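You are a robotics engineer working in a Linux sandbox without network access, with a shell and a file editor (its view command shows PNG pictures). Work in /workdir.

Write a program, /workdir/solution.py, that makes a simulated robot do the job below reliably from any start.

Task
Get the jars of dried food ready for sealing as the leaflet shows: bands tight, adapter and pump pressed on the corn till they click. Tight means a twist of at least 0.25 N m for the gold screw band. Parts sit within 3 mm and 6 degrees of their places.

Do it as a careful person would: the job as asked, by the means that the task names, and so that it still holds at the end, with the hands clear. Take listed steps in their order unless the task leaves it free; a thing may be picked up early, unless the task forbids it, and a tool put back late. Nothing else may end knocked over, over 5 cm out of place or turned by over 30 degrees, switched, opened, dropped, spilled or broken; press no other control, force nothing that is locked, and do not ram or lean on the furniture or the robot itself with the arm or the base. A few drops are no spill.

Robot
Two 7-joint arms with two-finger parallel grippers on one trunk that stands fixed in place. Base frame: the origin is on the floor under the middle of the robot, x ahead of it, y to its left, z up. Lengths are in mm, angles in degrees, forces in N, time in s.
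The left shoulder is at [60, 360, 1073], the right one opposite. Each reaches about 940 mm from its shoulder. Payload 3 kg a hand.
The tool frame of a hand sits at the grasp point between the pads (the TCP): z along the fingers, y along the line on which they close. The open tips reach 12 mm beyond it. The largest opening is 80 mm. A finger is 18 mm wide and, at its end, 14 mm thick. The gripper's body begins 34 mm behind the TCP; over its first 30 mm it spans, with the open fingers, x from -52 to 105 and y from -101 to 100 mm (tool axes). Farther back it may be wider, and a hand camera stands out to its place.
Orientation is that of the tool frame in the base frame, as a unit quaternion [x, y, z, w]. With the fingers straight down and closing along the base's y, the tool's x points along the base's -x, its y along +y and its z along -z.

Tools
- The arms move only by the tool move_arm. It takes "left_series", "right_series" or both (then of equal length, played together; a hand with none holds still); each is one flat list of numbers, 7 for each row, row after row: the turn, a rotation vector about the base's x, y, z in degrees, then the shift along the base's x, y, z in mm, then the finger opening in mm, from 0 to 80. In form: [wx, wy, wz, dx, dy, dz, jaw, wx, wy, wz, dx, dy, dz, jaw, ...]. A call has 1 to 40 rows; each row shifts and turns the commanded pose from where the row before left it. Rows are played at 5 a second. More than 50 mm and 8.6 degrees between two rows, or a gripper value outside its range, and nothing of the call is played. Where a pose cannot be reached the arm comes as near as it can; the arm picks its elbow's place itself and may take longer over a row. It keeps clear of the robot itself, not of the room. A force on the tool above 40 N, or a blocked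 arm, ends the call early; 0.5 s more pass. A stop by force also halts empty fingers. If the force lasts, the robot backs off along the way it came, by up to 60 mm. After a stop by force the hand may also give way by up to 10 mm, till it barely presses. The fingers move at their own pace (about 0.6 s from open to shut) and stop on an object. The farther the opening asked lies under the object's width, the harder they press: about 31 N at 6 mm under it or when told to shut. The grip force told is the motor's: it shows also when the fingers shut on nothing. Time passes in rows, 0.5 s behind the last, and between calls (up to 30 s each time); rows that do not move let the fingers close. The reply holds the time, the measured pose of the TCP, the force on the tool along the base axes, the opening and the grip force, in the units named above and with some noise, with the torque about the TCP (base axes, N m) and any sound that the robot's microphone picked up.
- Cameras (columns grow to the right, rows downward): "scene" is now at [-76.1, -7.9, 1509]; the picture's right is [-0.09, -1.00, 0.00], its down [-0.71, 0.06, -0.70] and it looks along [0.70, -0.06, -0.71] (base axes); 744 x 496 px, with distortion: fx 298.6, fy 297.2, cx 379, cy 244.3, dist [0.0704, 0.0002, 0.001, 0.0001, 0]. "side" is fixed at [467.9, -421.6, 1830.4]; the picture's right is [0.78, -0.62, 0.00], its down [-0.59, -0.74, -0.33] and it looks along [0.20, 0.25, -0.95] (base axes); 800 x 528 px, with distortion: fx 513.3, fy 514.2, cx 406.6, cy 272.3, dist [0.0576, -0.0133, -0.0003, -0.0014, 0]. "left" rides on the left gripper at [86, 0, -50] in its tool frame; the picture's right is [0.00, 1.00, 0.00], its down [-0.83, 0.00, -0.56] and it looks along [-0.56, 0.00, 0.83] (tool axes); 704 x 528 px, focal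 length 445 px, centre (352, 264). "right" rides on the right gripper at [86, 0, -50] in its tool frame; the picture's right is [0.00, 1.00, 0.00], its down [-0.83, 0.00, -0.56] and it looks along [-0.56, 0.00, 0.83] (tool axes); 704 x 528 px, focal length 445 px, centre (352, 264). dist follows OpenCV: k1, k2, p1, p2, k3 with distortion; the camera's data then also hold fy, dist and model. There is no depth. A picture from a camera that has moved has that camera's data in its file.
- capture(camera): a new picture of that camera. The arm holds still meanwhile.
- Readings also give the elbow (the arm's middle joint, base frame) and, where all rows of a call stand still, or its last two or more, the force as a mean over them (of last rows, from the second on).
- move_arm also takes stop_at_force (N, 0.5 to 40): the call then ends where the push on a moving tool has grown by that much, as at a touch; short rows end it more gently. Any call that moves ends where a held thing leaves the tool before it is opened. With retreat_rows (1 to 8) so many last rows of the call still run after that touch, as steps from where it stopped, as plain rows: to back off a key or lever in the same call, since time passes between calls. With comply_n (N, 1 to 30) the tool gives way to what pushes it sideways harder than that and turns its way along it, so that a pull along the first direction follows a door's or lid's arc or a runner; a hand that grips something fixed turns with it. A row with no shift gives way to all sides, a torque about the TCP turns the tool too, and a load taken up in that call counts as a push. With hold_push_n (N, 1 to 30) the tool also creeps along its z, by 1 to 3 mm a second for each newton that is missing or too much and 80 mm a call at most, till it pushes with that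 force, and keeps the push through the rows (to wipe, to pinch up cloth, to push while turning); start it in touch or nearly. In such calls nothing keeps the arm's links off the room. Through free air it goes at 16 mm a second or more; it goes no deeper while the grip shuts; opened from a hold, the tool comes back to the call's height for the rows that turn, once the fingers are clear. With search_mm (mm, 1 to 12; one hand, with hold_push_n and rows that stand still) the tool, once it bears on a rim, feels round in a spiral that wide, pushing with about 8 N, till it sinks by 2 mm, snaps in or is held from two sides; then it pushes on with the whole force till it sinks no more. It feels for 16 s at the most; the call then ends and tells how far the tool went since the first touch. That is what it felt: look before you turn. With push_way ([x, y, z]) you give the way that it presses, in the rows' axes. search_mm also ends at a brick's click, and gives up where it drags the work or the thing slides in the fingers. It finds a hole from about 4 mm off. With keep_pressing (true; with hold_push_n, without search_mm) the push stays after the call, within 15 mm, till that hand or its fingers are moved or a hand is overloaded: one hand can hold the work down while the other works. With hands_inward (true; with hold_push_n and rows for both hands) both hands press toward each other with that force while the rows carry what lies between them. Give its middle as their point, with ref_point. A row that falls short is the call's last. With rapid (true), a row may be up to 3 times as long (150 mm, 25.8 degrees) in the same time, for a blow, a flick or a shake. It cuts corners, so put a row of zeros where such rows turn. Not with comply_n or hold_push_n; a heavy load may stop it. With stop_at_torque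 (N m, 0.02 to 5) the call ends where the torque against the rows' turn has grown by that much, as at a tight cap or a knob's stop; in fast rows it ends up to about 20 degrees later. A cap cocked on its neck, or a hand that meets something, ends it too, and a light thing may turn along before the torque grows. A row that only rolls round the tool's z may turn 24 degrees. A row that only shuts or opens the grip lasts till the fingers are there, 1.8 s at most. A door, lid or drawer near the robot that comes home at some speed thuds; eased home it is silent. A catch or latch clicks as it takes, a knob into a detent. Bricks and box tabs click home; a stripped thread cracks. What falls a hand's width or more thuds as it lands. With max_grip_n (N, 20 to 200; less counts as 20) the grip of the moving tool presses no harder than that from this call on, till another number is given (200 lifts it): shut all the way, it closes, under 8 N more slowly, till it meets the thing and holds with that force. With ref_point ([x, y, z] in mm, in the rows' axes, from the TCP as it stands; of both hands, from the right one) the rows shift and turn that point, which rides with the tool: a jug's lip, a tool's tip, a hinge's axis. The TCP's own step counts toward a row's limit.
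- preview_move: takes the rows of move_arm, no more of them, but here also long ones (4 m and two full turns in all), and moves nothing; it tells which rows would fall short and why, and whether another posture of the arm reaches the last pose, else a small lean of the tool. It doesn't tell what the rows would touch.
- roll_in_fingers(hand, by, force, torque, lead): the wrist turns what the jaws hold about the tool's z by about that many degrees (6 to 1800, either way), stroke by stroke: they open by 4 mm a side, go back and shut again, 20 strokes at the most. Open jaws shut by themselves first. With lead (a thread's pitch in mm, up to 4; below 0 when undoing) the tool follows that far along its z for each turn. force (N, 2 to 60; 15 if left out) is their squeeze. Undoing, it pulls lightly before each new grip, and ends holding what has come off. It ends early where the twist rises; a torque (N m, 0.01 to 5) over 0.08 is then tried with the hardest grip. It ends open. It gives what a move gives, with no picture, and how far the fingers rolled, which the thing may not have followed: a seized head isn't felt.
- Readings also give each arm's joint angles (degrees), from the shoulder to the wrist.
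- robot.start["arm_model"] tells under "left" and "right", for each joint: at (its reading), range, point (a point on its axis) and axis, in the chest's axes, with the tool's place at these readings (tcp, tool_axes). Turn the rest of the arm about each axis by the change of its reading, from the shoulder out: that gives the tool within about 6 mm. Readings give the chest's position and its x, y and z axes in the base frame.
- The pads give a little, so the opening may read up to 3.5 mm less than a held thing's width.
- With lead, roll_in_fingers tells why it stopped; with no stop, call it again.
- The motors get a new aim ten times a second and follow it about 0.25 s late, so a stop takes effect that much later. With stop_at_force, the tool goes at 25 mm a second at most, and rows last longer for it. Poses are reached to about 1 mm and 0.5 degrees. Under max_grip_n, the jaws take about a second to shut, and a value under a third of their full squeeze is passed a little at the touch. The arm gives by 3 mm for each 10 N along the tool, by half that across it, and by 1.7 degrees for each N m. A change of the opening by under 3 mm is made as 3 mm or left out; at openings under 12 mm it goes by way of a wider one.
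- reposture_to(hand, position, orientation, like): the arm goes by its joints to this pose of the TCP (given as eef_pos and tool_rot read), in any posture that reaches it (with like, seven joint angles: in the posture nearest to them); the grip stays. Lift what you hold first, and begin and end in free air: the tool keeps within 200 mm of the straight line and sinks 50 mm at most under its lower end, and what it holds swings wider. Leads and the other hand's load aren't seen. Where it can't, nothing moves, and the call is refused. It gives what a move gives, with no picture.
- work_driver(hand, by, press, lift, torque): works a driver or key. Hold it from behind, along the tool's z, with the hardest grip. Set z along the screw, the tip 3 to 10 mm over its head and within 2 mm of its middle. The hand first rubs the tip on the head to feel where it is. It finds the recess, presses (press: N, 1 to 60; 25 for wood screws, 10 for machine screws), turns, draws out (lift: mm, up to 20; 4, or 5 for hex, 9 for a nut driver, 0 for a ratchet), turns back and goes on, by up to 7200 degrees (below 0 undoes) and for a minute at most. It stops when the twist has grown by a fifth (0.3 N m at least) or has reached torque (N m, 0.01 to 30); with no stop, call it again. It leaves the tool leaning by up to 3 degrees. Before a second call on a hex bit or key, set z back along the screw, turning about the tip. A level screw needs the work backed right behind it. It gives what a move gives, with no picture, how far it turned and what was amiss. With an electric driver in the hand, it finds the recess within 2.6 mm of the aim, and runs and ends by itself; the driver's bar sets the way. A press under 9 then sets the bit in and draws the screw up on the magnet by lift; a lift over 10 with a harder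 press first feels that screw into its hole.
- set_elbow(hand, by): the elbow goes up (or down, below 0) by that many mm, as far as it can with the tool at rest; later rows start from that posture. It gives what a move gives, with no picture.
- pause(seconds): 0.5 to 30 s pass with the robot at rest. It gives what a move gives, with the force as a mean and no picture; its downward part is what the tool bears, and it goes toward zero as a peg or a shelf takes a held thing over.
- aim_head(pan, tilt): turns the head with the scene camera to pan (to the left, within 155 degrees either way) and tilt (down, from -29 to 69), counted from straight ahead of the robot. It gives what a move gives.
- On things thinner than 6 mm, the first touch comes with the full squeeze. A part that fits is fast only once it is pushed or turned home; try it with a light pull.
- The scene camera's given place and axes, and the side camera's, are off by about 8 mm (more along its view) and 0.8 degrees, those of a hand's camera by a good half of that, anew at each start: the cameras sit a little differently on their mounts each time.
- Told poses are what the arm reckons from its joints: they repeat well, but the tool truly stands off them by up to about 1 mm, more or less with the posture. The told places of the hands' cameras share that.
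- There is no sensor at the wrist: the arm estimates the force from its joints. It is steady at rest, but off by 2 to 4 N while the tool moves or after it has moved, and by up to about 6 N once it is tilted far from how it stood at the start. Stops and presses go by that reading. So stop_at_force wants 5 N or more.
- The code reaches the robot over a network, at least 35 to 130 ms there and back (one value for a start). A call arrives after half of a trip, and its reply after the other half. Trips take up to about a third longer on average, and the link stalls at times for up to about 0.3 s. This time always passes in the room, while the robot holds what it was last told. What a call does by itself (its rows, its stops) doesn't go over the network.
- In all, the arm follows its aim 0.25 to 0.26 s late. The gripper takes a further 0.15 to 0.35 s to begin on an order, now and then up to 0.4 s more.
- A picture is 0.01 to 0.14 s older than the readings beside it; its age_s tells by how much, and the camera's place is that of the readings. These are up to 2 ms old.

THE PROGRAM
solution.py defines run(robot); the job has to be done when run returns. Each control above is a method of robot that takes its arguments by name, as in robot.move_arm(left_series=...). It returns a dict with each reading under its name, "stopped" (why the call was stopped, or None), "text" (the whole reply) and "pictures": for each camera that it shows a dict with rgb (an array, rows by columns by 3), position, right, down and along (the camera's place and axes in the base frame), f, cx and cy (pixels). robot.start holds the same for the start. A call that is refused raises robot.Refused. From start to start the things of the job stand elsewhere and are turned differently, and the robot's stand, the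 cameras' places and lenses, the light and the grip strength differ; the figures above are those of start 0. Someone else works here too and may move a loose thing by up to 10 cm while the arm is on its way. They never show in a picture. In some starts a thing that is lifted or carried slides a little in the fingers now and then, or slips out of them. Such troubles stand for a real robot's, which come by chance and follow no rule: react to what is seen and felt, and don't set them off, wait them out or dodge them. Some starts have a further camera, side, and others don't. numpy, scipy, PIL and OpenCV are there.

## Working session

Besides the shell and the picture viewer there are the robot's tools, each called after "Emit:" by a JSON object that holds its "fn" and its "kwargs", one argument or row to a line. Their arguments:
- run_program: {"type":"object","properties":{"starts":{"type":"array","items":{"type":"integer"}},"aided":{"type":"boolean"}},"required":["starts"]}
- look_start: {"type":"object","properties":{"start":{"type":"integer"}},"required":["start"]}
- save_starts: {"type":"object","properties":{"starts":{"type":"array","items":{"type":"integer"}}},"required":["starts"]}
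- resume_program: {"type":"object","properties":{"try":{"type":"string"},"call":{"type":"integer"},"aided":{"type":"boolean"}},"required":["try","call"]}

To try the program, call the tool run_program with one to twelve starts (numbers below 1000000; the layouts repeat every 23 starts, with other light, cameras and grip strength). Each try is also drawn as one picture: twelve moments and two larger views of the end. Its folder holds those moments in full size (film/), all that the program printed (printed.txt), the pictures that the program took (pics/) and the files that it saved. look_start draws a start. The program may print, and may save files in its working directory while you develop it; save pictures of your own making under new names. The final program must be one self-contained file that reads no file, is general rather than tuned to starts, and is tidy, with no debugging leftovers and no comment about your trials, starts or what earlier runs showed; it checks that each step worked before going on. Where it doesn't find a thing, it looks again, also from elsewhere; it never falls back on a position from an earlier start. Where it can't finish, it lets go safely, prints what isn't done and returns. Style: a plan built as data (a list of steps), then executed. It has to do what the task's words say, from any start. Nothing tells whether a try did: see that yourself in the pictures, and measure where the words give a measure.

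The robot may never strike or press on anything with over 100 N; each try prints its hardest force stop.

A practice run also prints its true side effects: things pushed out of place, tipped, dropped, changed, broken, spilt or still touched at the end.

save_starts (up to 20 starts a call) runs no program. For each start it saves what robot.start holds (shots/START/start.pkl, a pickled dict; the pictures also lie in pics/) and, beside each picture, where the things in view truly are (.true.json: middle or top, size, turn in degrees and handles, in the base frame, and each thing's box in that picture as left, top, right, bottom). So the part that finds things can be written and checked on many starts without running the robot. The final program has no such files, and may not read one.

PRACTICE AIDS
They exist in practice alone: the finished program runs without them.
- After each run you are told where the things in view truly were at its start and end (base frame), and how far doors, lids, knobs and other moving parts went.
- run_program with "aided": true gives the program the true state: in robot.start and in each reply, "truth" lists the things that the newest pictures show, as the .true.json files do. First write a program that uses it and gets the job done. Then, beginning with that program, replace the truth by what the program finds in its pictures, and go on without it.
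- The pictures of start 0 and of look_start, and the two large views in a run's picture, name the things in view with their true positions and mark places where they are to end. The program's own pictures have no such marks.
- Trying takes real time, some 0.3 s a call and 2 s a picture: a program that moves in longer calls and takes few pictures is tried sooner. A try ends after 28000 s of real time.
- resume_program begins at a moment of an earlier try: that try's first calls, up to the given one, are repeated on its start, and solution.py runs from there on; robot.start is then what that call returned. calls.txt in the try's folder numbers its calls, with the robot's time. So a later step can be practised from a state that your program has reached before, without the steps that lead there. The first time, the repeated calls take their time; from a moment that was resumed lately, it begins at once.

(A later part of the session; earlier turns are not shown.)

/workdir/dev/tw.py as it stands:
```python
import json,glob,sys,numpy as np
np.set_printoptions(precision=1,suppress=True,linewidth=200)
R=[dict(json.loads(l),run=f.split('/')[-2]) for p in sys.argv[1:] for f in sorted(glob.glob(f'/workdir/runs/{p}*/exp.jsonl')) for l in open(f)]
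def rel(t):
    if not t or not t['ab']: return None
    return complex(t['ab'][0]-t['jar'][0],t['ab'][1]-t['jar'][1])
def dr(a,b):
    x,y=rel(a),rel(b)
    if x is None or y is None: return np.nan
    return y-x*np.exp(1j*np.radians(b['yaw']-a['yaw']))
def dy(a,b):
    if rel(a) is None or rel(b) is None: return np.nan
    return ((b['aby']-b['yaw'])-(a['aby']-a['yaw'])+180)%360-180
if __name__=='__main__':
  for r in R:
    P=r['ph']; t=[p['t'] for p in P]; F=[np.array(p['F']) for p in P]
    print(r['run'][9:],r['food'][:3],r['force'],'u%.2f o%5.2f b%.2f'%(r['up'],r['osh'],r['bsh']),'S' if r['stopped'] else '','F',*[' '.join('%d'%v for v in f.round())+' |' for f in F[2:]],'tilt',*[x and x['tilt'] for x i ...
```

```bash
cd /workdir; cat dev/p3.py | head -150; cat dev/mk.py; cat dev/x12.py; cat dev/x13.py
```

```text
# ---------------------------------------------------------------------------------------------
# What is on the table, and how to take it
# ---------------------------------------------------------------------------------------------

@dataclass(frozen=True)
class Hold:
    """How a part is held and brought to its seat."""
    grips: tuple        # where on its axis the pads bear, and how far beyond the TCP: best first
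    width: float        # what the jaws read on it
    opening: float      # of the jaws round it
    entry: float        # how far over its place it may first touch
    peek: tuple         # how far beyond and over its place the camera sees past it to the seat
    pitches: tuple = (0, -10, 10, -20, 20, -30, -40)
    squeeze: float = FULL_SQUEEZE


HOLDS = {
    **dict.fromkeys(FOODS, Hold(((92, 5),), 65.2, OPEN, 19, (20, 115))),
    "absorber": Hold(((12, 8), (12, 9.5)), 34.2, 46, 30, (0, 85)),
    "lid": Hold(((1.5, 7),), 66.2, OPEN, 8, (10, 65), squeeze=20),
    "band": Hold(((9, 5), (11, 6), (13, 7)), 71.7, OPEN, 16, (20, 75)),
    "adapter": Hold(((44, 4),), 33.2, 52, 20, (35, 85)),
    "pump": Hold((*product((80, 88, 60, 30), (3, 8)), (70, 9.5)), 39.3, 50, 10, (0, 22),
                 (45, 35, 55, 25, 75, -75, 90, -90, 105, -105, 120, -120)),
}
AWKWARD = 250.0         # from this cost on, a grasp is worth avoiding
RAKE = 30.0             # how far the pump is drawn nearer at a time
HOVER = 65.0            # how far short of a grasp the hand stops to look


class Scene:
    """What is known of the table. A stack is a ring of the holder and all that stands in it."""

    def __init__(self):
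        self.holder = None
        self.trays = []
        self.loose = []
        self.lid_stands = []
        self.snags = []     # where the fingertips were bound when a grasp failed
        self.stacks = {food: [Thing(food + " ring", (TABLE + BOARD) * UP)] for food in FOODS}

    def set_holder(self, holder):
        self.holder = holder
        for food in FOODS:
            self.set_stack(food, ring_of(holder, food).foot)

    def set_stack(self, food, middle):
        self.stacks[food] = [thing.over(middle) for thing in self.stacks[food]]

    def place(self, kind, food):
        """A part where it is to end."""
        return Thing(kind, self.stacks[food][0].at(LEVELS[kind]))

    def seat(self, food):
        """The part on which the next one is centred."""
        return [thing for thing in self.stacks[food] if thing.kind != "absorber"][-1]

    def placed(self):
        return sum(self.stacks.values(), [])

    def tray_near(self, point):
        return min(self.trays, key=lambda tray: apart(tray.middle, point))

    def note(self, thing):
        """Takes in a part that a look over the trays has shown. The stand of a lid is hidden
        under it at first, and looks like an absorber once it is bare."""
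        floor = self.floor(thing.foot)
        on_stand = any(apart(thing.foot, stand.foot) < 12 for stand in self.lid_stands)
        if thing.kind == "lid" and not on_stand and thing.foot[2] > floor[2] + LID_STAND / 2:
            self.lid_stands.append(Thing("lid stand", floor))
        if not (thing.kind == "absorber" and on_stand or any(map(thing.overlaps, self.placed()))):
            self.loose.append(thing)

    def ceiling(self):
        """A height at which nothing is in the way."""
        if not self.trays:
            return TABLE + 135
        return max(thing.skin()[:, 2].max() for thing in self.loose + self.placed()) + 15

    def floor(self, points):
        """These points, set down on the table, a tray or the holder's board."""
        points = np.array(points, float)
        points[..., 2] = TABLE
        for slab, level in [(tray, TRAY) for tray in self.trays] + [(self.holder, BOARD)]:
            points[..., 2] = np.where(slab.distance(points) < 0, TABLE + level, points[..., 2])
        return points

    def obstacles(self, thing):
        """Points on all that stands round a thing."""
        others = [other for other in self.loose + self.lid_stands + self.placed()
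                  if not other.overlaps(thing)]
        return np.concatenate([other.skin() for other in others + self.trays + [self.holder]]
                              + [tray.skin(7) for tray in self.trays])


@dataclass(frozen=True, eq=False)
class Grasp:
    """A way to take a thing or to set it down."""
    cost: float
    arm: Arm = None
    thing: Thing = None
    pose: Pose = None


NO_GRASP = Grasp(np.inf)


def cheapest(grasps):
    return min(grasps, key=lambda grasp: grasp.cost, default=NO_GRASP)


def load_for(kind, pitch, height, depth):
    """A part in the tool's frame, as it is meant to sit between the jaws."""
    axis = UP @ attitude(0, pitch)
    return Thing(kind, depth * UP - height * axis, axis)


def pose_for(load, thing, rotation):
    """The tool's pose, near to the given orientation, that makes the load lie as the thing does."""
    rotation = turn(swing(rotation @ load.axis, thing.axis)) @ rotation
    return Pose(thing.foot - rotation @ load.foot, rotation)


def peeking(pose, kind, aside=0.0):
    """From where the camera sees a seat, given the tool's pose with the part on that seat."""
    beyond, over = HOLDS[kind].peek
    return pose.shifted(at_height(pose.rotation @ [abs(aside) - beyond, aside, 0], over))


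class Site:
    """A thing, or the place for one, with what stands round it."""

    def __init__(self, scene, thing):
        self.thing = thing
        self.floor = scene.floor(thing.middle)[2]
        self.is_seat = scene.holder.distance(thing.middle) < 0
        self.leftward = thing.middle[1] - scene.holder.middle[1]
        self.snags = np.reshape(scene.snags, (-1, 1, 3))
        points = scene.obstacles(thing)
        self.points = points[np.linalg.norm(points[:, :2] - thing.middle[:2], axis=1) < 230]

    def approach(self, arm, load):
        """Of all the tool's poses round the thing's axis, the one with most room and reach."""
        thing, opening = self.thing, HOLDS[self.thing.kind].opening
        hand = corners(hand_boxes(opening)).reshape(-1, 3)
        first = pose_for(load, thing, attitude(0))
        crossing = (max(0, -self.leftward * arm.side) / 90) ** 4
        grasps = []
import sys,json,argparse
a=argparse.ArgumentParser(); a.add_argument('run',nargs='?'); a.add_argument('title',nargs='?'); a.add_argument('--stop'); a.add_argument('--extra'); a.add_argument('--final',action='store_true'); a=a.parse_args()
D='/workdir/dev/'; s=''.join(open(D+f'p{i}.py').read() for i in (1,2,3,4))
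if not a.final:
    r=a.run and [d for d in map(json.loads,open(f'/workdir/runs/{a.run}/steps.jsonl')) if a.title in d['title']][0]
    if r: print('resume at call',r['call'],r['title'])
    s+=open(D+'tail.py').read()+f'\nRESUME={r!r}\nSTOP={a.stop!r}\n'+(open(D+a.extra).read() if a.extra else '')
compile(s,'s','exec'); open('/workdir/solution.py','w').write(s)

TR=open('trace.txt','w')
def note(arm,tag):
    o=SPY.last; T=SPY.r.capture(camera='right').get('truth') or []
    j=[t for t in T if t['name'].endswith('corn')][0]; a=[t for t in T if 'absorber' in t['name'] and apart(t['centre'],j['centre'])<25]; l=[t for t in T if 'lid' in t['name'] and apart(t['centre'],j['centre'])<25]
    I=lambda v:' '.join('%d'%x for x in v)
    print(tag,arm.pose.position,'F',I(arm.force.round()),'T',I((100*arm.torque).round()),'lean',swing(-UP,arm.pose.rotation[:,2])[:2],'jar',I(j['centre']),'t%d'%j['tilt'],'abs',a and I(np.subtract(a[0]['centre'],j['centre'])),'lid',l and I(np.subtract(l[0]['centre'],j['centre'])),'SNAP'*('snap' in arm.heard),arm.stopped or '',file=TR,flush=True)
def experiment(job,food):
    for n in ('probe','release','grip','push'): hook(Arm,n,lambda o,a,*r,n=n,**k: note(a,n))
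    hook(Job,'bring',lambda o,*a: note(o[0],'bring %.1f'%o[1].position[2]))
    job.press_on('adapter',food)
PLAN[5:]=[s for s in PLAN[5:-2] if 'corn' in s.title]+[Step('press the adapter on the corn',experiment,('corn',))]

OUT=open('exp.jsonl','w')
def note(food):
    T=SPY.r.capture(camera='right').get('truth') or []
    j=[t for t in T if t['name'].endswith('dried '+food)][0]; o=[t for t in T if 'absorber' in t['name'] and apart(t['centre'],j['centre'])<35]
    return dict(jar=j['centre'],yaw=j.get('yaw'),tilt=j.get('tilt'),ab=o[0]['centre'] if o else None,aby=o[0].get('yaw') if o else None)
def experiment(job,food):
    arm=job.right; rng=np.random.default_rng(); R={}
    def rec(look=True):
        o=SPY.last; R['ph'].append(dict(F=o['right_contact_force'],T=o['right_wrist_torque'],p=o['right_eef_pos'],q=o['right_tool_rot'],w=o['right_gripper_width'],t=note(food) if look else None))
    jar=note(food)['jar']
    for k in range(36):
        mode=k%3; dz=rng.uniform(-3,4); tilt=np.append(rng.normal(0,1.2,2),0); R=dict(mode=mode,dz=dz,tilt=tilt,ph=[])
        p=np.array([*(jar[:2]+rng.normal(0,.5,2)),889.5+dz]); pose=arm.upright(p).turned(tilt,p); arm.jaw=52
        arm.move(pose.backed(8),pose); rec(False); arm.set_jaws(0,max_grip_n=200); rec()
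        out=0.11*20*unit(at_height(arm.aim.position-arm.shoulder,0))
        arm.play([arm.aim.shifted(-out*min(1,r/3)) for r in range(1,9)],hold_push_n=20,push_way=[0,0,-1]); rec(False)
        share=.4 if mode==1 else 1
        arm.play(arm.path(arm.aim,arm.aim.shifted(share*(10*UP+.85*out)),3))
        if mode==2: arm.set_jaws(0,max_grip_n=20)
        rec(); arm.set_jaws(52); rec(); jar=R['ph'][-1]['t']['jar']
        arm.play(arm.path(arm.aim,arm.aim.backed(12))); arm.aim=arm.pose
        print(json.dumps(R,default=lambda x:np.asarray(x).tolist()),file=OUT,flush=True)
PLAN[5:]=[s for s in PLAN[5:-1] if 'corn' in s.title]+[Step('cycles',experiment,('corn',))]
```

```bash
cd /workdir; cat dev/dy.py; cat dev/ev.py; cat dev/ad2.py; ls; ls runs 2>/dev/null | tail -30
```

```text
import json,sys,re,glob,numpy as np,collections
stat=collections.defaultdict(list)
for run in sorted(sum([glob.glob(f'/workdir/runs/{p}*/looks.jsonl') for p in sys.argv[1:]],[])):
    run=run[:-12]
    L=[json.loads(l) for l in open(run+'/looks.jsonl')]; S=[json.loads(l) for l in open(run+'/steps.jsonl')]
    calls={int(m.group(1)):l for l in open(run+'/log.txt') for m in [re.match(r' #(\d+) ',l)] if m}; last={}
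    for d in L:
        for j in d['truth']:
            if 'dried' not in j['name']: continue
            for a in d['truth']:
                e=np.array(a['centre'])-j['centre']; k=j['name'][13:]
                if 'absorber' in a['name'] and np.hypot(*e[:2])<20 and e[2]<40:
                    e=complex(*e[:2])*np.exp(-1j*np.radians(j['yaw'])); y=a['yaw']-j['yaw']
                    if k in last:
                        n0,e0,y0,j0=last[k]; acts=[]; mine=False
                        for n in range(n0,d['n']):
                            t=[s['title'] for s in S if s['call']<n][-1]; c=calls.get(n,'')
                            if 'absorber' in t and k in t: mine=True
                            if 'absorber' in t or not (k in t or (k=='corn' and 'pump' in t)): continue
                            w=t.split()[2]
                            m=re.search(r'hold_push_n=(\d+)',c)
                            if m: acts.append(w+'P'+m.group(1)+('S' if 'row ' in c else ''))
                            elif 'force=6' in c and 'TOUCH' in c: acts.append(w+'T')
                        key=' '.join(f'{a}' for a,c in collections.Counter(acts).items()) or 'none'
                        if not mine: stat[key].append((abs(e-e0),(y-y0+180)%360-180,(j['yaw']-j0+180)%360-180,run.split('/')[-1].replace('_start','_')+'#%d'%d['n']))
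                    last[k]=(d['n'],e,y,j['yaw'])
for k,v in sorted(stat.items()): print(k,len(v),'rms %.1f'%np.sqrt(np.mean([x[0]**2 for x in v])),'yaw>1:',sum(abs(x[1])>1 for x in v),*['%.1f,y%d,j%d:%s'%x for x in sorted(v)[::-1] if x[0]>2.2 or abs(x[1])>1][:14])
"""end state of aided runs, from the last truth seen of each stack"""
import sys,glob,json,numpy as np
for run in sorted(sum([glob.glob(f'/workdir/runs/{p}*') for p in sys.argv[1:]],[])):
    R={}
    for d in map(json.loads,open(run+'/looks.jsonl')):
        for j in d['truth']:
            if 'dried' in j['name']:
                for a in d['truth']:
                    e=np.subtract(a['centre'],j['centre'])
                    if a is not j and np.hypot(*e[:2])<20 and 0<e[2]<60: R[a['name'].split()[-1][:3],j['name'][13:]]=np.hypot(*e[:2])
    log=open(run+'/log.txt').read().splitlines()
    print(run.split('/')[-1],*[k+' '+','.join('%.1f'%v for (q,f),v in R.items() if q==k) for k in ('abs','lid')],'T',*[('|' if ', 8) ' in l and '24,' not in l else l.split()[-1]) for l in log if 'twist (' in l])
import json,sys,re,glob,numpy as np
np.set_printoptions(precision=1,suppress=True,linewidth=200)
g=lambda l:[np.array(x.split(),float) for x in re.findall(r'\[([^\]]*)\]',l)[:2]]
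V=[]
for run in sorted(sum([glob.glob(f'/workdir/runs/{p}*/looks.jsonl') for p in sys.argv[1:]],[])):
    run=run[:-12]; L=[json.loads(l) for l in open(run+'/looks.jsonl')]
    C=[l for l in open(run+'/log.txt') if l.startswith(' #') and 'LOOK' not in l]
    s=[i for i,l in enumerate(C) if 'snap' in l]
    if not s: continue
    i=s[0]; n=int(C[i].split()[0][1:]); o=[]
    for d in ([d for d in L if d['n']<n][-1],[d for d in L if d['n']>n][0]):
        j=[t for t in d['truth'] if t['name'].endswith('corn')]
        a=j and [t for t in d['truth'] if 'absorber' in t['name'] and np.hypot(*np.subtract(t['centre'],j[0]['centre'])[:2])<20]
        if a: o.append((np.array(j[0]['centre'][:2]),np.array(a[0]['centre'][:2]),j[0]['yaw'],d))
    if len(o)<2: continue
    dj=o[1][0]-o[0][0]; dr=o[1][1]-o[0][1]-dj; k=max(q for q in range(i+1) if 'hold_push' in C[q]); first=min(q for q in range(k-4,k+1) if 'hold_push' in C[q])
    p0,p1=g(C[first-1]),g(C[k]); V.append([*dr,*dj,*(p0[0][:2]-o[0][0]),*(p1[0]-g(C[k-1])[0])[:2],*p1[1][:2]])
    if np.hypot(*dr)>1.9: print(run[14:],'drift',dr,'jar',o[0][0],dj,'yaw',o[1][2]-o[0][2],'tcp-jar',p0[0][:2]-o[0][0],'pre',g(C[k-1])[0][2],g(C[k-1])[1],'post',p1[0][2],p1[1])
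V=np.array(V); print(len(V),'mean',V.mean(0).round(2).tolist(),'\nsd',V.std(0).round(2).tolist()); print(np.corrcoef(V.T)[:2].round(2).tolist())
dev
pics
runs
shots
solution.py
start0
066_start0
066_start12
066_start125
066_start127
067_start13
067_start131
067_start20
067_start31
067_start32
067_start40
067_start49
067_start54
068_start131
068_start20
068_start32
068_start49
069_start13
069_start131
069_start20
069_start21
069_start30
069_start32
069_start49
069_start54
070_start20
071_start20
072_start20
072_start32
072_start49
072_start54
```

```bash
cd /workdir; cat dev/tail.py; for r in 069_start20 069_start13 069_start49; do echo == $r; cat runs/$r/trace.txt; done; tail -25 runs/069_start13/log.txt
```

```text
# ======== dev only ========
import json, traceback, time
np.set_printoptions(precision=1,suppress=True,linewidth=200)
LOG=None
def log(*a):
    global LOG
    LOG=LOG or open('log.txt','w'); print(*a,file=LOG,flush=True)
KIND={'gold jar lid':'lid','gold screw band':'band','oxygen absorber':'absorber','teal jar adapter':'adapter',**{'jar of dried '+f:f for f in FOODS}}
class Spy:
    def __init__(s,r):
        s.r=r; s.start=dict(r.start); s.Refused=r.Refused; s.n=0; s.truth=[]; s.looks=open('looks.jsonl','w')
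        if 'left' not in (s.start.get('pictures') or {}) or 'right' not in s.start['pictures']: s.start['pictures']={k:{'rgb':np.full((9,9,3),99,np.uint8)} for k in ('left','right')}
    def __getattr__(s,n):
        def f(**k):
            o=getattr(s.r,n)(**k); s.n+=1; s.last=o
            if n=='capture':
                s.truth=o.get('truth') or []; a={b.name:b for b in JOB.arms}.get(k['camera']); log(f' #{s.n} LOOK {k["camera"]}')
                if a: print(json.dumps(dict(n=s.n,arm=a.name,width=a.width,pose=[a.pose.position.tolist(),a.pose.rotation.tolist()],state=dump(JOB),truth=[{q:t[q] for q in t if q in('name','centre','yaw','size','tilt')} for t in s.truth]),default=lambda x:np.asarray(x).tolist()),file=s.looks,flush=True)
            else:
                h=k.get('hand') or ('left' if 'left_series' in k else 'right'); g=lambda q:np.array(o[h+'_'+q])
                opt={q:v for q,v in k.items() if 'series' not in q and q not in('push_way','position','orientation','like','hand')}
                extra=[l for l in o['text'].splitlines() if 'heard' in l or 'search' in l or 'felt' in l]
                log(f' #{s.n} {o["clock"]:.0f}s {h[0]} {n[:4]}{len(k.get(h+"_series",[]))//7}',*[f'{q}={v}' for q,v in opt.items()],g('eef_pos'),'F',g('contact_force').round().astype(int),'Tz %.2f w %.1f'%(g('wrist_torque')[2],g('gripper_width')),'j3 %d ey %d'%(g('joint angles')[2],g('elbow')[1]),(o['stopped'] or '').replace('stopped in ','').replace(' hand)',')').replace('the force on the tool changed by as much','TOUCH')[:46],*extra)
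            return o
        return f
def T2(t): return t and [t.kind,t.foot.tolist(),t.axis.tolist()]
def S2(s): return s and [s.middle.tolist(),float(s.yaw),list(map(float,s.half))]
def dump(job):
    sc=job.scene
    return dict(holder=S2(sc.holder),trays=[S2(t) for t in sc.trays],loose=[T2(t) for t in sc.loose],lid_stands=[T2(t) for t in sc.lid_stands],stacks={f:[T2(t) for t in s] for f,s in sc.stacks.items()},arms={a.name:dict(mount=a.mount.tolist(),cast=a.cast.tolist(),jaw=float(a.jaw),load=T2(a.load)) for a in job.arms})
def restore(job,d):
    T=lambda t: t and Thing(t[0],np.array(t[1]),np.array(t[2])); S=lambda s: s and Slab(np.array(s[0]),s[1],tuple(s[2])); sc=job.scene
    sc.holder=S(d['holder']); sc.trays=[S(t) for t in d['trays']]; sc.loose=[T(t) for t in d['loose']]; sc.lid_stands=[T(t) for t in d.get('lid_stands',[])]
    if 'stacks' in d: sc.stacks={f:[T(t) for t in s] for f,s in d['stacks'].items()}
    elif sc.holder:
        sc.set_holder(sc.holder)
        for f in FOODS: sc.stacks[f]+=[sc.place(k,f) for k in d['done'][f]]
    for a in job.arms:
        e=d['arms'][a.name]; a.mount=np.array(e['mount']); a.cast=np.array(e['cast'],np.float32); a.jaw=e['jaw']; a.load=T(e['load'])
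def err(t):
    c=[np.array(q['centre']) for q in SPY.truth if KIND.get(q['name'],'pump' if 'pump' in q['name'] else '')==t.kind]
    if not c: return ''
    e=min((t.middle-q for q in c),key=np.linalg.norm)
    return f'err {e}' if np.linalg.norm(e)<25 else ''
def show(t): return t and f'{t.kind} {t.middle} tilt {np.linalg.norm(swing(UP,t.axis)):.1f}@{bearing(t.axis):.0f} e{t.edges:.2f} c{t.colour:.2f} {err(t)}'
def hook(owner,name,after):
    f=owner[name] if isinstance(owner,dict) else getattr(owner,name)
    def g(*a,**k):
        o=f(*a,**k); after(o,*a,**k); return o
    owner.__setitem__(name,g) if isinstance(owner,dict) else setattr(owner,name,g)
G=globals()
hook(Job,'survey',lambda o,j,a,t: log('   survey',a.name,t,' '.join(f'{t.kind[:4]}{t.edges:.1f}'+(f'{t.middle}@{bearing(t.axis):.0f}' if t.kind=='pump' else '') for t in j.scene.loose if (t.middle[1]-j.scene.holder.middle[1])*a.side>0)))
hook(Job,'twist',lambda o,j,*a: log('   twist',('b',*a[1:]),'%.2f'%o))
hook(Trouble,'__init__',lambda o,s,m: log('   !! TROUBLE',m))
hook(G,'sight_band',lambda o,*a: log('   band',show(o)))
hook(G,'sight',lambda o,v,t,*a,**k: a==(7,) or log('   sight',show(o) or f'NONE {t.kind} {t.middle}',o and f'moved {o.middle-t.middle}'))
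hook(G,'find_tray',lambda o,*a: log('   tray',o[0].middle,o[0].yaw,round(o[1],2)))
hook(G,'plan_pull',lambda o,*a: log('   pull',o))
hook(G,'find_holder',lambda o,*a: log('   holder',o[0].middle,o[0].yaw,round(o[1],2)))
hook(G,'holder_under',lambda o,r: log('   holder_under',o.middle,round(o.yaw,1),len(r)))
hook(G,'calibrate',lambda o,*a: log('   cal',np.round(o[0],2).tolist(),o[1].middle,round(o[1].yaw,1),o[2],round(o[3],2)))
hook(G,'plan_grasp',lambda o,s,a,t,p: log('   grasp %.0f'%o.cost,o.arm and (o.arm.name,o.thing.middle,'lean %.0f roll %.0f'%(lean_of(o.pose),o.arm.wrist(o.pose)[1]))))
hook(Arm,'find_load',lambda o,a,v: log('   load',a.load.at(HOLDS[a.load.kind].grips[0][0]),'pitch %.1f'%np.degrees(np.arctan2(a.load.axis[0],-a.load.axis[2])),show(a.pose.carrying(a.load))))
_attempt=attempt
def attempt(job,step,refused):
    global JOB
    JOB=job
    if RESUME and step is PLAN[0]: restore(job,RESUME['state'])
    log(f'== {step.title} (call {SPY.n})'); print(json.dumps(dict(call=SPY.n,title=step.title,state=dump(job))),file=open('steps.jsonl','a'))
    try: ok=_attempt(job,step,refused)
    except Exception: print(traceback.format_exc()[-900:]); return False
    return ok
_run=run
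def run(robot):
    global SPY
    SPY=Spy(robot)
    if RESUME: SPY.n=RESUME['call']; del PLAN[:[s.title for s in PLAN].index(RESUME['title'])]
    if STOP: del PLAN[[STOP in s.title for s in PLAN].index(True):]
    _run(SPY)
== 069_start20
grip [ 750.3 -338.   790.8] F 1 0 1 T -5 51 13 lean [ 0.9 -0.8] jar 724 -179 808 t0 abs 0 0 27 lid 0 0 49  
bring 886.8 [ 724.8 -178.4  913.3] F -2 1 -1 T -34 9 11 lean [ 0.6 -0.4] jar 724 -179 808 t0 abs 0 0 27 lid 0 0 49  
probe [ 724.8 -178.6  902. ] F -1 1 1 T -16 7 -11 lean [ 0.7 -0.3] jar 724 -179 808 t0 abs 0 0 27 lid 0 -1 49  
release [ 724.4 -178.8  967.1] F 0 1 -1 T -9 18 -9 lean [ 0.6 -0.2] jar 724 -179 808 t0 abs -1 -2 27 lid -1 0 49  
grip [ 723.9 -178.3  894.5] F 1 2 1 T -20 29 19 lean [ 0.2 -0.1] jar 724 -179 808 t0 abs -1 -2 27 lid -1 0 49  
push [ 723.7 -178.2  891.7] F 0 0 4 T -1 22 4 lean [ 0.4 -0.7] jar 724 -179 808 t0 abs -1 -2 27 lid -1 0 49 SNAP 
release [ 722.9 -178.9  954.6] F -1 1 -1 T -19 11 -5 lean [ 0.4 -0.3] jar 723 -178 808 t0 abs -4 1 27 lid 0 0 49 SNAP 
== 069_start13
grip [ 855.3 -406.7  791.9] F -2 2 1 T -39 -11 -6 lean [ 6.6 -8.2] jar 632 -152 808 t0 abs 0 -1 27 lid 0 0 49  
bring 887.7 [ 632.  -152.9  914.6] F -1 2 1 T -47 0 10 lean [ 8.7 -4.8] jar 632 -152 808 t0 abs 0 -1 27 lid 0 0 49  
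probe [ 632.3 -153.2  904. ] F -1 0 0 T -13 -6 8 lean [ 8.7 -5.3] jar 632 -152 808 t0 abs 0 -1 27 lid 1 -1 49  
release [ 625.4 -163.2  968.3] F -2 1 0 T -17 -17 -2 lean [ 8.7 -5.3] jar 632 -153 808 t0 abs 0 -1 27 lid 1 0 49  
grip [ 631.8 -153.3  896.3] F -2 0 2 T -16 -6 5 lean [ 8.7 -4.9] jar 632 -153 808 t0 abs 0 -1 27 lid 1 0 49  
push [ 631.7 -153.7  889.8] F -2 1 3 T -28 -39 -3 lean [ 8.9 -5.3] jar 633 -153 808 t0 abs -1 -1 27 lid 0 0 49  
push [ 631.2 -153.2  885.3] F 0 1 2 T -27 -28 19 lean [ 8.9 -5.3] jar 632 -153 808 t0 abs -1 -1 27 lid 0 0 49 SNAP 
release [ 624.6 -163.1  948.9] F -1 0 1 T -18 -2 -1 lean [ 9. -5.] jar 631 -153 808 t0 abs 0 -1 27 lid 1 0 49 SNAP 
== 069_start49
grip [ 798.9 -391.6  793.5] F 0 1 -1 T -12 -2 7 lean [-0.2 -0.1] jar 580 -224 808 t0 abs 1 0 27 lid 0 0 49  
bring 889.3 [ 579.4 -224.1  915.6] F 2 0 0 T 13 36 17 lean [-0.4  0.2] jar 580 -224 808 t0 abs 1 0 27 lid 0 0 49  
probe [ 579.5 -224.4  905.1] F -1 0 0 T 8 -5 7 lean [-0.4  0.2] jar 580 -224 808 t0 abs 1 0 27 lid 0 0 49  
release [ 579.8 -223.5  969.4] F 1 0 -3 T -10 19 -3 lean [-0.4  0.3] jar 580 -224 808 t0 abs 0 0 27 lid -1 -1 49  
grip [ 580.1 -224.2  896.6] F 1 0 0 T 6 11 21 lean [-0.4  0.2] jar 580 -224 808 t0 abs 1 0 27 lid 0 -1 49  
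push [ 579.9 -224.5  890.5] F 2 0 1 T -8 24 12 lean [-0.2  0. ] jar 579 -224 809 t0 abs 2 -1 27 lid 1 -1 49  
push [ 580.1 -224.3  884.7] F 0 0 1 T -9 -22 9 lean [-0.1 -0.2] jar 580 -224 808 t0 abs 1 0 27 lid 0 -1 49 SNAP 
release [ 579.2 -224.6  949.3] F 0 0 1 T -4 17 -5 lean [-0.6  0.3] jar 580 -224 808 t0 abs 1 0 27 lid 0 -1 49 SNAP 
 #145 285s r move2 max_grip_n=200 [ 855.3 -406.7  791.9] F [-2  2  1] Tz -0.05 w 33.5 j3 8 ey -402 
 #146 286s r move2 max_grip_n=200 [ 855.3 -406.7  791.9] F [-2  2  1] Tz -0.06 w 33.5 j3 8 ey -402 
 #147 290s r move16 [ 649.1 -122.4  972.4] F [-1  0  0] Tz -0.11 w 33.5 j3 20 ey -326 
 #148 LOOK right
   load [-0.9 -0.5  4.8] pitch -10.2 adapter [ 650.3 -121.2  949.4] tilt 0.3@18 e0.82 c0.80 
   sight lid [ 632.8 -151.9  857.2] tilt 0.0@75 e0.95 c1.00 err [0.8 0.1 0.2] moved [ 0.2  0.4 -0. ]
   sight lid [ 632.8 -151.9  857.2] tilt 0.0@75 e0.95 c1.00 err [0.8 0.1 0.2] moved [ 0.2  0.4 -0. ]
 #149 292s r move5 [ 632.  -152.9  914.6] F [-1  2  1] Tz 0.10 w 33.5 j3 19 ey -333 
 #150 293s r move3 stop_at_force=6 [ 632.3 -153.2  904. ] F [-1  0  0] Tz 0.08 w 33.5 j3 18 ey -332 
 #151 295s r move2 [ 632.4 -153.2  904. ] F [-1  0  1] Tz 0.11 w 52.4 j3 18 ey -332 
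 #152 296s r move4 [ 625.4 -163.2  968.3] F [-2  1  0] Tz -0.02 w 52.4 j3 20 ey -336 
 #153 300s r move18 stop_at_force=8 [ 632.1 -153.2  896. ] F [-1  1  1] Tz 0.25 w 52.4 j3 18 ey -331 
 #154 302s r move2 max_grip_n=200 [ 631.8 -153.3  896.3] F [-2  0  2] Tz 0.05 w 33.5 j3 18 ey -331 
 #155 303s r move2 max_grip_n=200 [ 631.8 -153.3  896.3] F [-2  0  2] Tz 0.05 w 33.5 j3 18 ey -331 
 #156 305s r move8 hold_push_n=20 [ 631.4 -153.6  889.7] F [-3  0 19] Tz 0.08 w 33.5 j3 18 ey -332 
 #157 306s r move4 [ 631.7 -153.7  889.8] F [-2  1  3] Tz -0.03 w 33.5 j3 18 ey -332 
 #158 308s r move8 hold_push_n=25 [ 631.7 -153.2  885.3] F [-1  0 27] Tz 0.29 w 33.5 j3 18 ey -331  heard: snap
 #159 310s r move5 [ 631.2 -153.2  885.3] F [0 1 2] Tz 0.19 w 33.5 j3 18 ey -331 
 #160 311s r move2 [ 631.2 -153.3  885.2] F [-1  2  0] Tz 0.18 w 52.4 j3 18 ey -331 
 #161 312s r move4 [ 624.6 -163.1  948.9] F [-1  0  1] Tz -0.01 w 52.4 j3 20 ey -336 
 #162 LOOK right
   sight adapter [ 632.6 -151.4  864.7] tilt 0.0@-127 e0.94 c0.99  moved [-0.2  0.4  0. ]
== push the trays back (call 162)
== take the hands clear (call 162)
 #163 316s r move14 [ 529.9 -536.5 1040.3] F [-1  0  1] Tz 0.04 w 52.4 j3 1 ey -377 
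```

```bash
cd /workdir; python dev/dy.py 04 05 | cut -c1-330; cat dev/tw3.py; cat runs/072_start49/printed.txt; grep -n "press the adapter" -A45 runs/072_start49/log.txt | cut -c1-170 | tail -42
```

```text
adapterP20 4 rms 1.7 yaw>1: 0 2.3,y-1,j1:056_54#375
adapterP20 adapterP25 42 rms 1.4 yaw>1: 1 4.1,y0,j-1:048_32#406 3.0,y-1,j1:043_20#381 2.2,y1,j0:041_13#427 2.2,y1,j-1:056_49#400 0.1,y-2,j3:048_31#367
bandP24 133 rms 0.9 yaw>1: 0 2.3,y0,j-16:043_21#349 2.3,y-1,j-18:043_20#334
bandP24 bandP24S 1 rms 0.0 yaw>1: 0
bandP24S 4 rms 0.9 yaw>1: 0
bandP8 140 rms 0.8 yaw>1: 0 2.2,y0,j-3:041_11#285
bandT 74 rms 0.6 yaw>1: 0
lidT 195 rms 0.8 yaw>1: 0 6.7,y0,j0:049_43#200 2.3,y-1,j1:049_43#174 2.2,y-1,j1:049_45#193 2.2,y0,j1:049_30#207 2.2,y0,j0:049_45#102
none 12241 rms 0.2 yaw>1: 2 11.9,y1,j-31:049_32#290 5.6,y-9,j24:044_19#333 4.4,y0,j24:044_8#413 4.1,y-1,j24:044_19#205 4.1,y1,j-41:049_32#273 3.5,y0,j24:044_8#342 3.4,y3,j24:044_8#355 3.4,y-1,j24:044_19#534 3.2,y0,j23:044_8#125 3.1,y-1,j25:044_8#203 3.1,y0,j24:044_8#229 3.0,y-1,j-11:048_45#309 3.0,y0,j24:044_8#177 2.8,y0,j24:044
pumpP12 1 rms 0.0 yaw>1: 0
pumpP20 24 rms 1.0 yaw>1: 0
pumpP20 pumpP25 16 rms 0.8 yaw>1: 0
pumpT 22 rms 0.0 yaw>1: 0
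pumpT pumpP12 10 rms 0.0 yaw>1: 0
pumpT pumpP20 1 rms 1.4 yaw>1: 0
pumpT pumpP20 pumpP25 3 rms 0.8 yaw>1: 0
from tw import *
from scipy.spatial.transform import Rotation as Ro
import collections
G=collections.defaultdict(list)
for r in R:
    P=r['ph']; t=[p['t'] for p in P]; M=Ro.from_quat(P[3]['q']).as_matrix(); d=dr(t[3],t[4]); d0=dr(t[1],t[3])
    F=np.subtract(P[3]['F'],P[4]['F']); T=np.subtract(P[3]['T'],P[4]['T']); G[r['mode']].append([abs(d0),abs(d),F[2],np.hypot(*F[:2]),10*np.hypot(*T[:2]),t[3]['jar'][2]-808,t[3]['tilt']])
    if max(abs(d),abs(d0))>1.7: print(r['run'][9:],r['mode'],'dz %.1f'%r['dz'],np.array(r['tilt'][:2]),'push %.1f open(tool)'%abs(d0),(np.array([d.real,d.imag,0])@M)[:2],'F',F@M,'T10',10*T@M,'z',t[3]['jar'][2],'t',t[3]['tilt'])
for k,v in sorted(G.items()): v=np.array(v); print(k,len(v),'rms push %.2f open %.2f'%tuple(np.sqrt(np.nanmean(v[:,:2]**2,0))),'mean Fz,Fxy,T10,lift,tilt',v[:,2:].mean(0))
press the adapter on the corn: the fingers met something on their way in
press the adapter on the corn: the adapter is not to be seen where it was
The jars are ready for sealing.
162-   sight adapter [ 800.6 -391.2  769.1] tilt 1.1@-152 e1.01 c1.00  moved [ 2.4  1.6 -0.8]
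163- #113 241s r move15 stop_at_force=8 [ 800.6 -391.6  791.6] F [ 0  0 -1] Tz 0.03 w 52.0 j3 1 ey -378 
164- #114 243s r move2 max_grip_n=200 [ 801.1 -391.4  791.8] F [0 1 1] Tz -0.11 w 32.8 j3 1 ey -377 
165- #115 244s r move2 max_grip_n=200 [ 801.  -391.5  791.8] F [0 0 1] Tz -0.10 w 32.8 j3 1 ey -377 
166- #116 247s r move14 [ 599.1 -197.3  971.1] F [ 2 -1 -1] Tz 0.11 w 32.8 j3 11 ey -330 
167- #117 LOOK right
168-   load [0.8 0.  4.5] pitch -0.6 adapter [ 598.5 -198.1  948.1] tilt 0.7@43 e0.87 c0.95 
169-   sight lid [ 583.4 -226.5  857.2] tilt 0.0@-122 e0.97 c0.84 err [0.4 0.5 0.2] moved [0.9 0.9 0. ]
170-   sight lid [ 583.4 -226.5  857.2] tilt 0.0@-122 e0.97 c0.84 err [0.4 0.5 0.2] moved [0.9 0.9 0. ]
171- #118 249s r move5 [ 584.1 -225.9  913. ] F [ 1  0 -1] Tz 0.05 w 32.8 j3 9 ey -334 
172- #119 250s r move3 stop_at_force=6 [ 584.2 -225.8  903.1] F [2 0 0] Tz 0.19 w 32.8 j3 9 ey -334 
173- #120 252s r move2 [ 584.2 -225.8  903.2] F [2 0 0] Tz 0.18 w 51.7 j3 9 ey -334 
174- #121 253s r move4 [ 583.3 -226.1  968.4] F [ 0  2 -5] Tz -0.15 w 51.7 j3 10 ey -336 
175- #122 256s r move17 stop_at_force=8 [ 583.1 -226.4  922. ] F [1 1 0] Tz 0.08 w 51.7 j3 10 ey -334 row 13 (right): TOUCH as was asked; the comman
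176-   !! TROUBLE the fingers met something on their way in
177- #123 259s r move13 [ 638.1 -171.1 1051.9] F [ 2  1 -1] Tz -0.24 w 51.7 j3 14 ey -314 
178- #124 LOOK right
179-   holder [ 632. -164.  759.] 6 0.63
180-   sight peas ring [ 569.5 -112.8  768.2] tilt 0.0@-105 e1.08 c1.00  moved [ 0.5  0.2 -0. ]
181-   sight adapter [ 582.5 -226.9  876.6] tilt 1.3@26 e1.13 c0.88  moved [ 1.5  0.  11.9]
182-   sight carrots ring [ 683.9 -100.5  768.3] tilt 0.0@-94 e1.00 c1.00  moved [0.9 0.5 0. ]
183-   sight beets ring [ 695.9 -214.7  768.2] tilt 0.0@28 e1.11 c1.00  moved [ 0.9  0.3 -0. ]
184-   holder_under [ 632.8 -163.8  759. ] 6.2 4
185- #125 264s r move20 [ 529.9 -604.  1039.6] F [1 0 0] Tz 0.01 w 51.7 j3 -11 ey -396 
186- #126 269s l move21 [ 707.9   40.5 1039.6] F [ 2 -1  1] Tz 0.08 w 79.8 j3 -10 ey 248 
187- #127 LOOK left
188- #128 273s l move17 [ 646.4  154.6 1039.6] F [ 0 -1  0] Tz 0.18 w 79.8 j3 -1 ey 297 
189- #129 LOOK left
190- #130 277s l move17 [ 766.7  205.9 1039.5] F [ 1 -1 -1] Tz 0.15 w 79.8 j3 5 ey 308 
191- #131 LOOK left
192- #132 279s l move7 [ 614.6  134.1 1033.1] F [ 1 -2  1] Tz 0.30 w 79.8 j3 7 ey 299 
193- #133 LOOK left
194-   tray [694.  134.2 751. ] 0 0.83
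195-   survey left False beet1.1 stan1.1 abso1.1 abso1.1 peas1.1 abso1.1 carr1.0 pump1.1[808.7 132.4 764.6]@173
196- #134 290s l move14 [ 529.7  275.4 1039.7] F [ 0 -2  1] Tz 0.04 w 79.8 j3 -1 ey 355 
197- #135 294s r move20 [ 750.  -367.5 1039.7] F [ 0 -1 -1] Tz 0.02 w 51.7 j3 -7 ey -357 
198- #136 LOOK right
199- #137 298s r move17 [ 643.2 -441.1 1039.7] F [ 2  0 -1] Tz 0.06 w 51.7 j3 -1 ey -380 
200- #138 LOOK right
201- #139 303s r move17 [ 725.9 -541.2 1039.4] F [ 1  0 -2] Tz -0.12 w 51.7 j3 5 ey -414 
202- #140 LOOK right
203- #141 304s r move6 [ 609.8 -463.6 1033.2] F [2 0 1] Tz -0.07 w 51.7 j3 5 ey -369 
```

```bash
cd /workdir; sed -n 150,330p dev/p3.py; grep -n "adapter\|\"pump\"" dev/p1.py
```

```text
        grasps = []
        for spin in range(0, 360, 10):
            pose = first.turned(spin * thing.axis, thing.foot)
            if lean_of(pose) > 60 or pose.to_base(hand)[:, 2].min() < self.floor + 1.2:
                continue
            before = peeking(pose, thing.kind) if self.is_seat else pose
            spare = min(arm.slack(pose), arm.slack(before.raised_to(TABLE + 220)))
            room = clearance(pose, opening, self.points) if spare > 0 else 0
            if room > 1.2 and clearance(pose.backed(HOVER), opening, self.points) > 5:
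                snagged = np.linalg.norm(self.snags - fingertips(pose, opening), axis=-1) < 12
                cost = (lean_of(pose) + 150 / room + 0.5 * max(0, 20 - spare)
                        + 0.03 * abs(arm.wrist(pose)[1]) + crossing + 40 * snagged.sum())
                grasps.append(Grasp(cost, arm, thing, pose))
        return cheapest(grasps)


def plan_grasp(scene, arms, things, place):
    """The best way to take one of these things so that it can be set down at a place."""
    hold, target = HOLDS[place.kind], Site(scene, place)
    sources = [Site(scene, thing) for thing in things]
    grasps = []
    for (rank, grip), pitch, arm in product(enumerate(hold.grips), hold.pitches, arms):
        load = load_for(place.kind, pitch, *grip)
        if clearance(Pose(np.zeros(3), np.eye(3)), OPEN, load.skin()) < 2:
            continue
        extra = 8 * rank + target.approach(arm, load).cost
        if extra < cheapest(grasps).cost:
            take = cheapest(site.approach(arm, load) for site in sources)
            grasps.append(replace(take, cost=take.cost + extra))
    return cheapest(grasps)


def free_spots(scene, thing):
    """Ways to lay a thing down on the trays, with room round it and near to the holder."""
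    points = scene.obstacles(thing)[::3, :2]
    lying = thing.kind == "pump"
    height = thing.shape.radius if lying else thing.shape.height / 2
    spots = []
    for tray in scene.trays:
        cells = np.array([tray.point(x, y) for x, y in product(range(-120, 121, 10), repeat=2)])
        room = np.linalg.norm(cells[:, None, :2] - points, axis=-1).min(1)
        far = np.linalg.norm(cells[:, :2] - [500, scene.holder.middle[1]], axis=1)
        best = (np.minimum(room, 90) - 0.1 * far).argmax()
        middle = at_height(cells[best], TABLE + TRAY + height)
        if room[best] > (thing.shape.height / 2 if lying else thing.shape.radius) + 8:
            spots += [Thing(thing.kind, middle - axis * thing.shape.height / 2, axis)
                      for axis in (heading(np.arange(0, 360, 30)) if lying else [UP])]
    return spots


def plan_relay(scene, arms, thing, food):
    """A grasp of a thing, and a free spot for it from which it is easy to take to its seat."""
    plans = [(NO_GRASP, None)]
    for arm in arms:
        spot = plan_grasp(scene, [arm], free_spots(scene, thing), scene.place(thing.kind, food))
        if spot.arm:
            plans.append((plan_grasp(scene, arms, [thing], spot.thing), spot.thing))
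    return min(plans, key=lambda plan: plan[0].cost)


def plan_rake(scene, arm, pump, way):
    """The pose and the opening in which the far fingertip hooks well behind a lying pump, with
    room to draw it along a way. A hand that is partly open reaches farther than a shut one."""
    def has_room(pose, opening):
        hand = pose.to_base(corners(hand_boxes(opening)))
        return ((hand - scene.floor(hand))[..., 2].min() > 3
                and clearance(pose, opening, points) > 2)

    points = Site(scene, pump).points
    for behind, lean, opening in product(range(16, 0, -2), range(10, 36, 4), range(36, 70, 6)):
        tip = pump.at(58) - behind * way + (pump.shape.radius - 1 - behind / 4) * UP
        poses = []
        for side in (1, -1):
            rotation = turn(lean * np.cross(UP, way)) @ attitude(bearing(way) + 90 * side)
            poses.append(Pose(tip - rotation @ [0, side * opening / 2, 12], rotation))
        for pose in sorted(poses, key=lambda pose: abs(arm.wrist(pose)[1])):
            if arm.slack(pose) > -3 and all(has_room(pose.shifted(by * way), opening)
                                            for by in np.linspace(0, RAKE, 4)):
                return pose, opening
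    return None


def strain(arm, holder, lean):
    """By how much an arm with its fingers at this lean is too short for the farthest ring."""
    top = max((ring_of(holder, food).at(190) for food in FOODS),
              key=lambda point: apart(point, arm.shoulder))
    return max(0, 10 - arm.slack(arm.posed(top, lean * unit(np.cross(top - arm.shoulder, UP)), 0)))


def plan_pull(scene, left, right):
    """The least shift of the holder between the trays that brings its rings within easy reach."""
    points = np.concatenate([thing.skin() for thing in scene.trays + scene.loose])
    front = max(tray.skin()[:, 0].min() for tray in scene.trays)
    gap = min(scene.holder.distance(points).min() - 1, 4)
    options = []
    for direction in range(156, 205, 2):
        for length in range(0, 250, 5):
            shift = length * heading(direction)
            holder = replace(scene.holder, middle=scene.holder.middle + shift)
            room = holder.distance(points).min()
            if length and (room < gap or holder.middle[0] < front + 65):
                break
            cost = 4 * strain(right, holder, 0) + strain(left, holder, 20) + 0.2 * length
            options.append((cost - 0.3 * min(room, 12) * (length > 0), shift))
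    return min(options, key=lambda option: option[0])[1]
34:PARTS = Counter(FOODS, absorber=4, lid=4, band=3, adapter=1, pump=1)
38:          "adapter": 80.2, "pump": 121.2}
102:    "adapter": Shape(hull=((42.8, 1), (42.7, 18), (39.7, 25)),
111:    "pump": Shape(hull=((11, 10), (20, 22), (20.2, 41), (20.2, 76.5), (20, 97), (17, 100)),
159:        if {self.kind, other.kind} == {"pump", "stand"}:
496:    if thing.kind == "pump":
498:    if best.edges < SEEN or thing.foot[2] < TABLE + BOARD or thing.kind == "pump":
527:    if thing.kind != "pump" or thing.axis[2] > 0.5:
536:    rises = {"lid": (0, LID_STAND), "pump": (PUMP_STAND,)}.get(kind, (0,))
538:    if kind == "pump":
552:        if kind == "pump":
```

```bash
cd /workdir; sed -n 96,116p dev/p1.py; sed -n 440,524p dev/p1.py
```

```text
    "lid": Shape(hull=((33.9, 0.8), (33.5, 3)), rims=((29.6, 3, 90), (26.6, 1.8, 90)),
                 patches=tuple((r, 3, 90, "gold") for r in (6, 15, 24, 31)),
                 beside=((41, 3, "gold"),), height=3, crisp=0.9),
    "band": Shape(hull=((36.2, 0.5), (36, 14.5), (34.8, 17)), rims=((28.5, 17, 90),),
                  patches=((32, 17, 90, "gold"),),
                  beside=((8, 9, "gold"), (48, 9, "gold")), height=17, crisp=0.95),
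    "adapter": Shape(hull=((42.8, 1), (42.7, 18), (39.7, 25)),
                     rims=((5.5, 49.5, 90), (16.15, 51, 90)),
                     patches=((11, 51, 90, "teal"), (26, 30, 90, "teal"), (36, 26, 90, "teal")),
                     beside=((56, 14, "teal"),), height=51, crisp=0.85),
    "stand": Shape(hull=((26.6, 0), (26.6, 19)), rims=((17.2, 19, 90), (26.6, 19, 90)),
                   patches=((22, 19, 90, "teal"),),
                   beside=((38, 10, "teal"),), height=19, crisp=0.85),
    "lid stand": Shape(hull=((18, 0), (18, LID_STAND)), rims=(), patches=(), beside=(),
                       height=LID_STAND, crisp=1),
    "pump": Shape(hull=((11, 10), (20, 22), (20.2, 41), (20.2, 76.5), (20, 97), (17, 100)),
                  rims=((20.2, 41, 0), (20.2, 76.5, 0), (8, 100.5, 90), (17, 100, 90)),
                  patches=((20, 30, 0, "white"), (20, 48, 0, "teal"), (20, 69, 0, "teal"),
                           (20, 88, 0, "white"), (13, 100, 90, "white"), (3, 100, 90, "teal")),
                  beside=((31, 58, "teal"),), height=100, crisp=0.75),
    **{food: jar_shape(food) for food in FOODS},
                             normals[:, None])
    strength = cv2.GaussianBlur(strength, (7, 1), 1.5)
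    peak = np.zeros(strength.shape, bool)
    peak[:, 1:-1] = (strength[:, 1:-1] > strength[:, :-2]) & (strength[:, 1:-1] >= strength[:, 2:])
    merit = peak * (strength > 0.6) * np.sqrt(strength) * np.exp(-0.5 * (offsets / reach) ** 2)
    found = merit.max(1) > 0
    offset = offsets[merit.argmax(1)]
    shown = max((sample(view.clear, pixels) > 0.99).sum(), 0.5 * len(points))
    share = (found & (abs(offset) < 1.3)).sum() / shown / thing.shape.crisp
    return points[found], normals[found], (pixels + offset[:, None] * normals)[found], share


def slide_to_edges(view, thing, reach, ways=FLAT):
    """The thing, shifted along the given ways to where its outline meets most edges."""
    points, normals = outline(view, thing, 60)
    steps = np.linspace(-reach, reach, 2 * min(int(reach / 0.7), 12) + 1)
    shifts = np.array(list(product(steps, repeat=len(ways)))) @ ways
    strength = edge_strength(view, view.project(points + shifts[:, None]), normals)
    return replace(thing, foot=thing.foot + shifts[(strength / (strength + 2)).sum(1).argmax()])


def fit(view, thing, doubt=(30, 30, 0, 0, 0, 10), axes=np.eye(3)):
    """Fits a thing's outline to a picture. doubt: about its place along and turn about the axes."""
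    doubt = np.maximum(doubt, 0.01)
    guess, pivot = thing, thing.middle

    def moved(points, change):
        return pivot + axes @ change[:3] + (points - pivot) @ turn(axes @ change[3:]).T

    change = np.zeros(6)
    for reach in (3, 2, 1.5, 1):
        points, normals, pixels, _ = match_edges(view, thing, reach)
        first = pivot + (points - pivot - axes @ change[:3]) @ turn(axes @ change[3:])
        now = view.project(points)
        rows = np.stack([((view.project(moved(first, change + step)) - now) * normals).sum(1) * 100
                         for step in np.eye(6) / 100], 1)
        misses, step = ((pixels - now) * normals).sum(1), np.zeros(6)
        for _ in range(5):
            weighted = rows.T * 0.3 / (1 + ((misses - rows @ step) / (0.5 * reach)) ** 2)
            step = np.linalg.solve(weighted @ rows + np.diag(doubt ** -2),
                                   weighted @ misses - change / doubt ** 2)
        change = change + step
        thing = replace(guess, foot=moved(guess.foot, change),
                        axis=turn(axes @ change[3:]) @ guess.axis)
    return replace(thing, edges=match_edges(view, thing, 1)[3],
                   colour=float(colour_match(view, thing.shape, thing.foot, thing.axis)))


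def sharpest(things):
    return max(things, key=lambda thing: thing.edges)


def sight(view, thing, reach=10):
    """The thing as a picture shows it, within reach of where it should be; None if it does not."""
    guesses = [slide_to_edges(view, thing, reach)]
    best = sharpest(fit(view, guess) for guess in [thing] + guesses)
    if thing.kind == "pump":
        guesses.append(slide_to_edges(view, thing, reach, view.axes[:2]))
    if best.edges < SEEN or thing.foot[2] < TABLE + BOARD or thing.kind == "pump":
        askew = sharpest(fit(view, guess, (30, 30, 5, 5, 5, 10)) for guess in guesses)
        best = askew if askew.edges > best.edges + 0.15 else best
    if thing.kind in ("lid", "absorber") and best.edges + best.colour < 1.05:
        return None
    return best if best.edges >= SEEN else None


def sight_band(view, place):
    """A band on a jar, whether it is home, on the thread, on the lid or cocked; else None."""
    level = [fit(view, slide_to_edges(view, place.over(place.foot, THREAD * step), 5))
             for step in range(4)]
    tilted = [Thing("band", place.at(2 * THREAD), turn(tilt * way) @ UP)
              for tilt, way in product(COCKED, spokes(UP, 16))]
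    cocked = [fit(view, slide_to_edges(view, band, 5), (30, 30, 0, 3, 3, 10)) for band in tilted]
    best = sharpest(level + cocked)
    return best if best.edges >= SEEN else None


def end_match(view, pump):
    """How well the picture shows the pump's two ends, which tell the way it points."""
    points, normals = outline(view, pump)
    ends = abs((points - pump.foot) @ pump.axis - 58) > 38
    strength = edge_strength(view, view.project(points[ends]), normals[ends])
    return (strength / (strength + 2)).mean()
```

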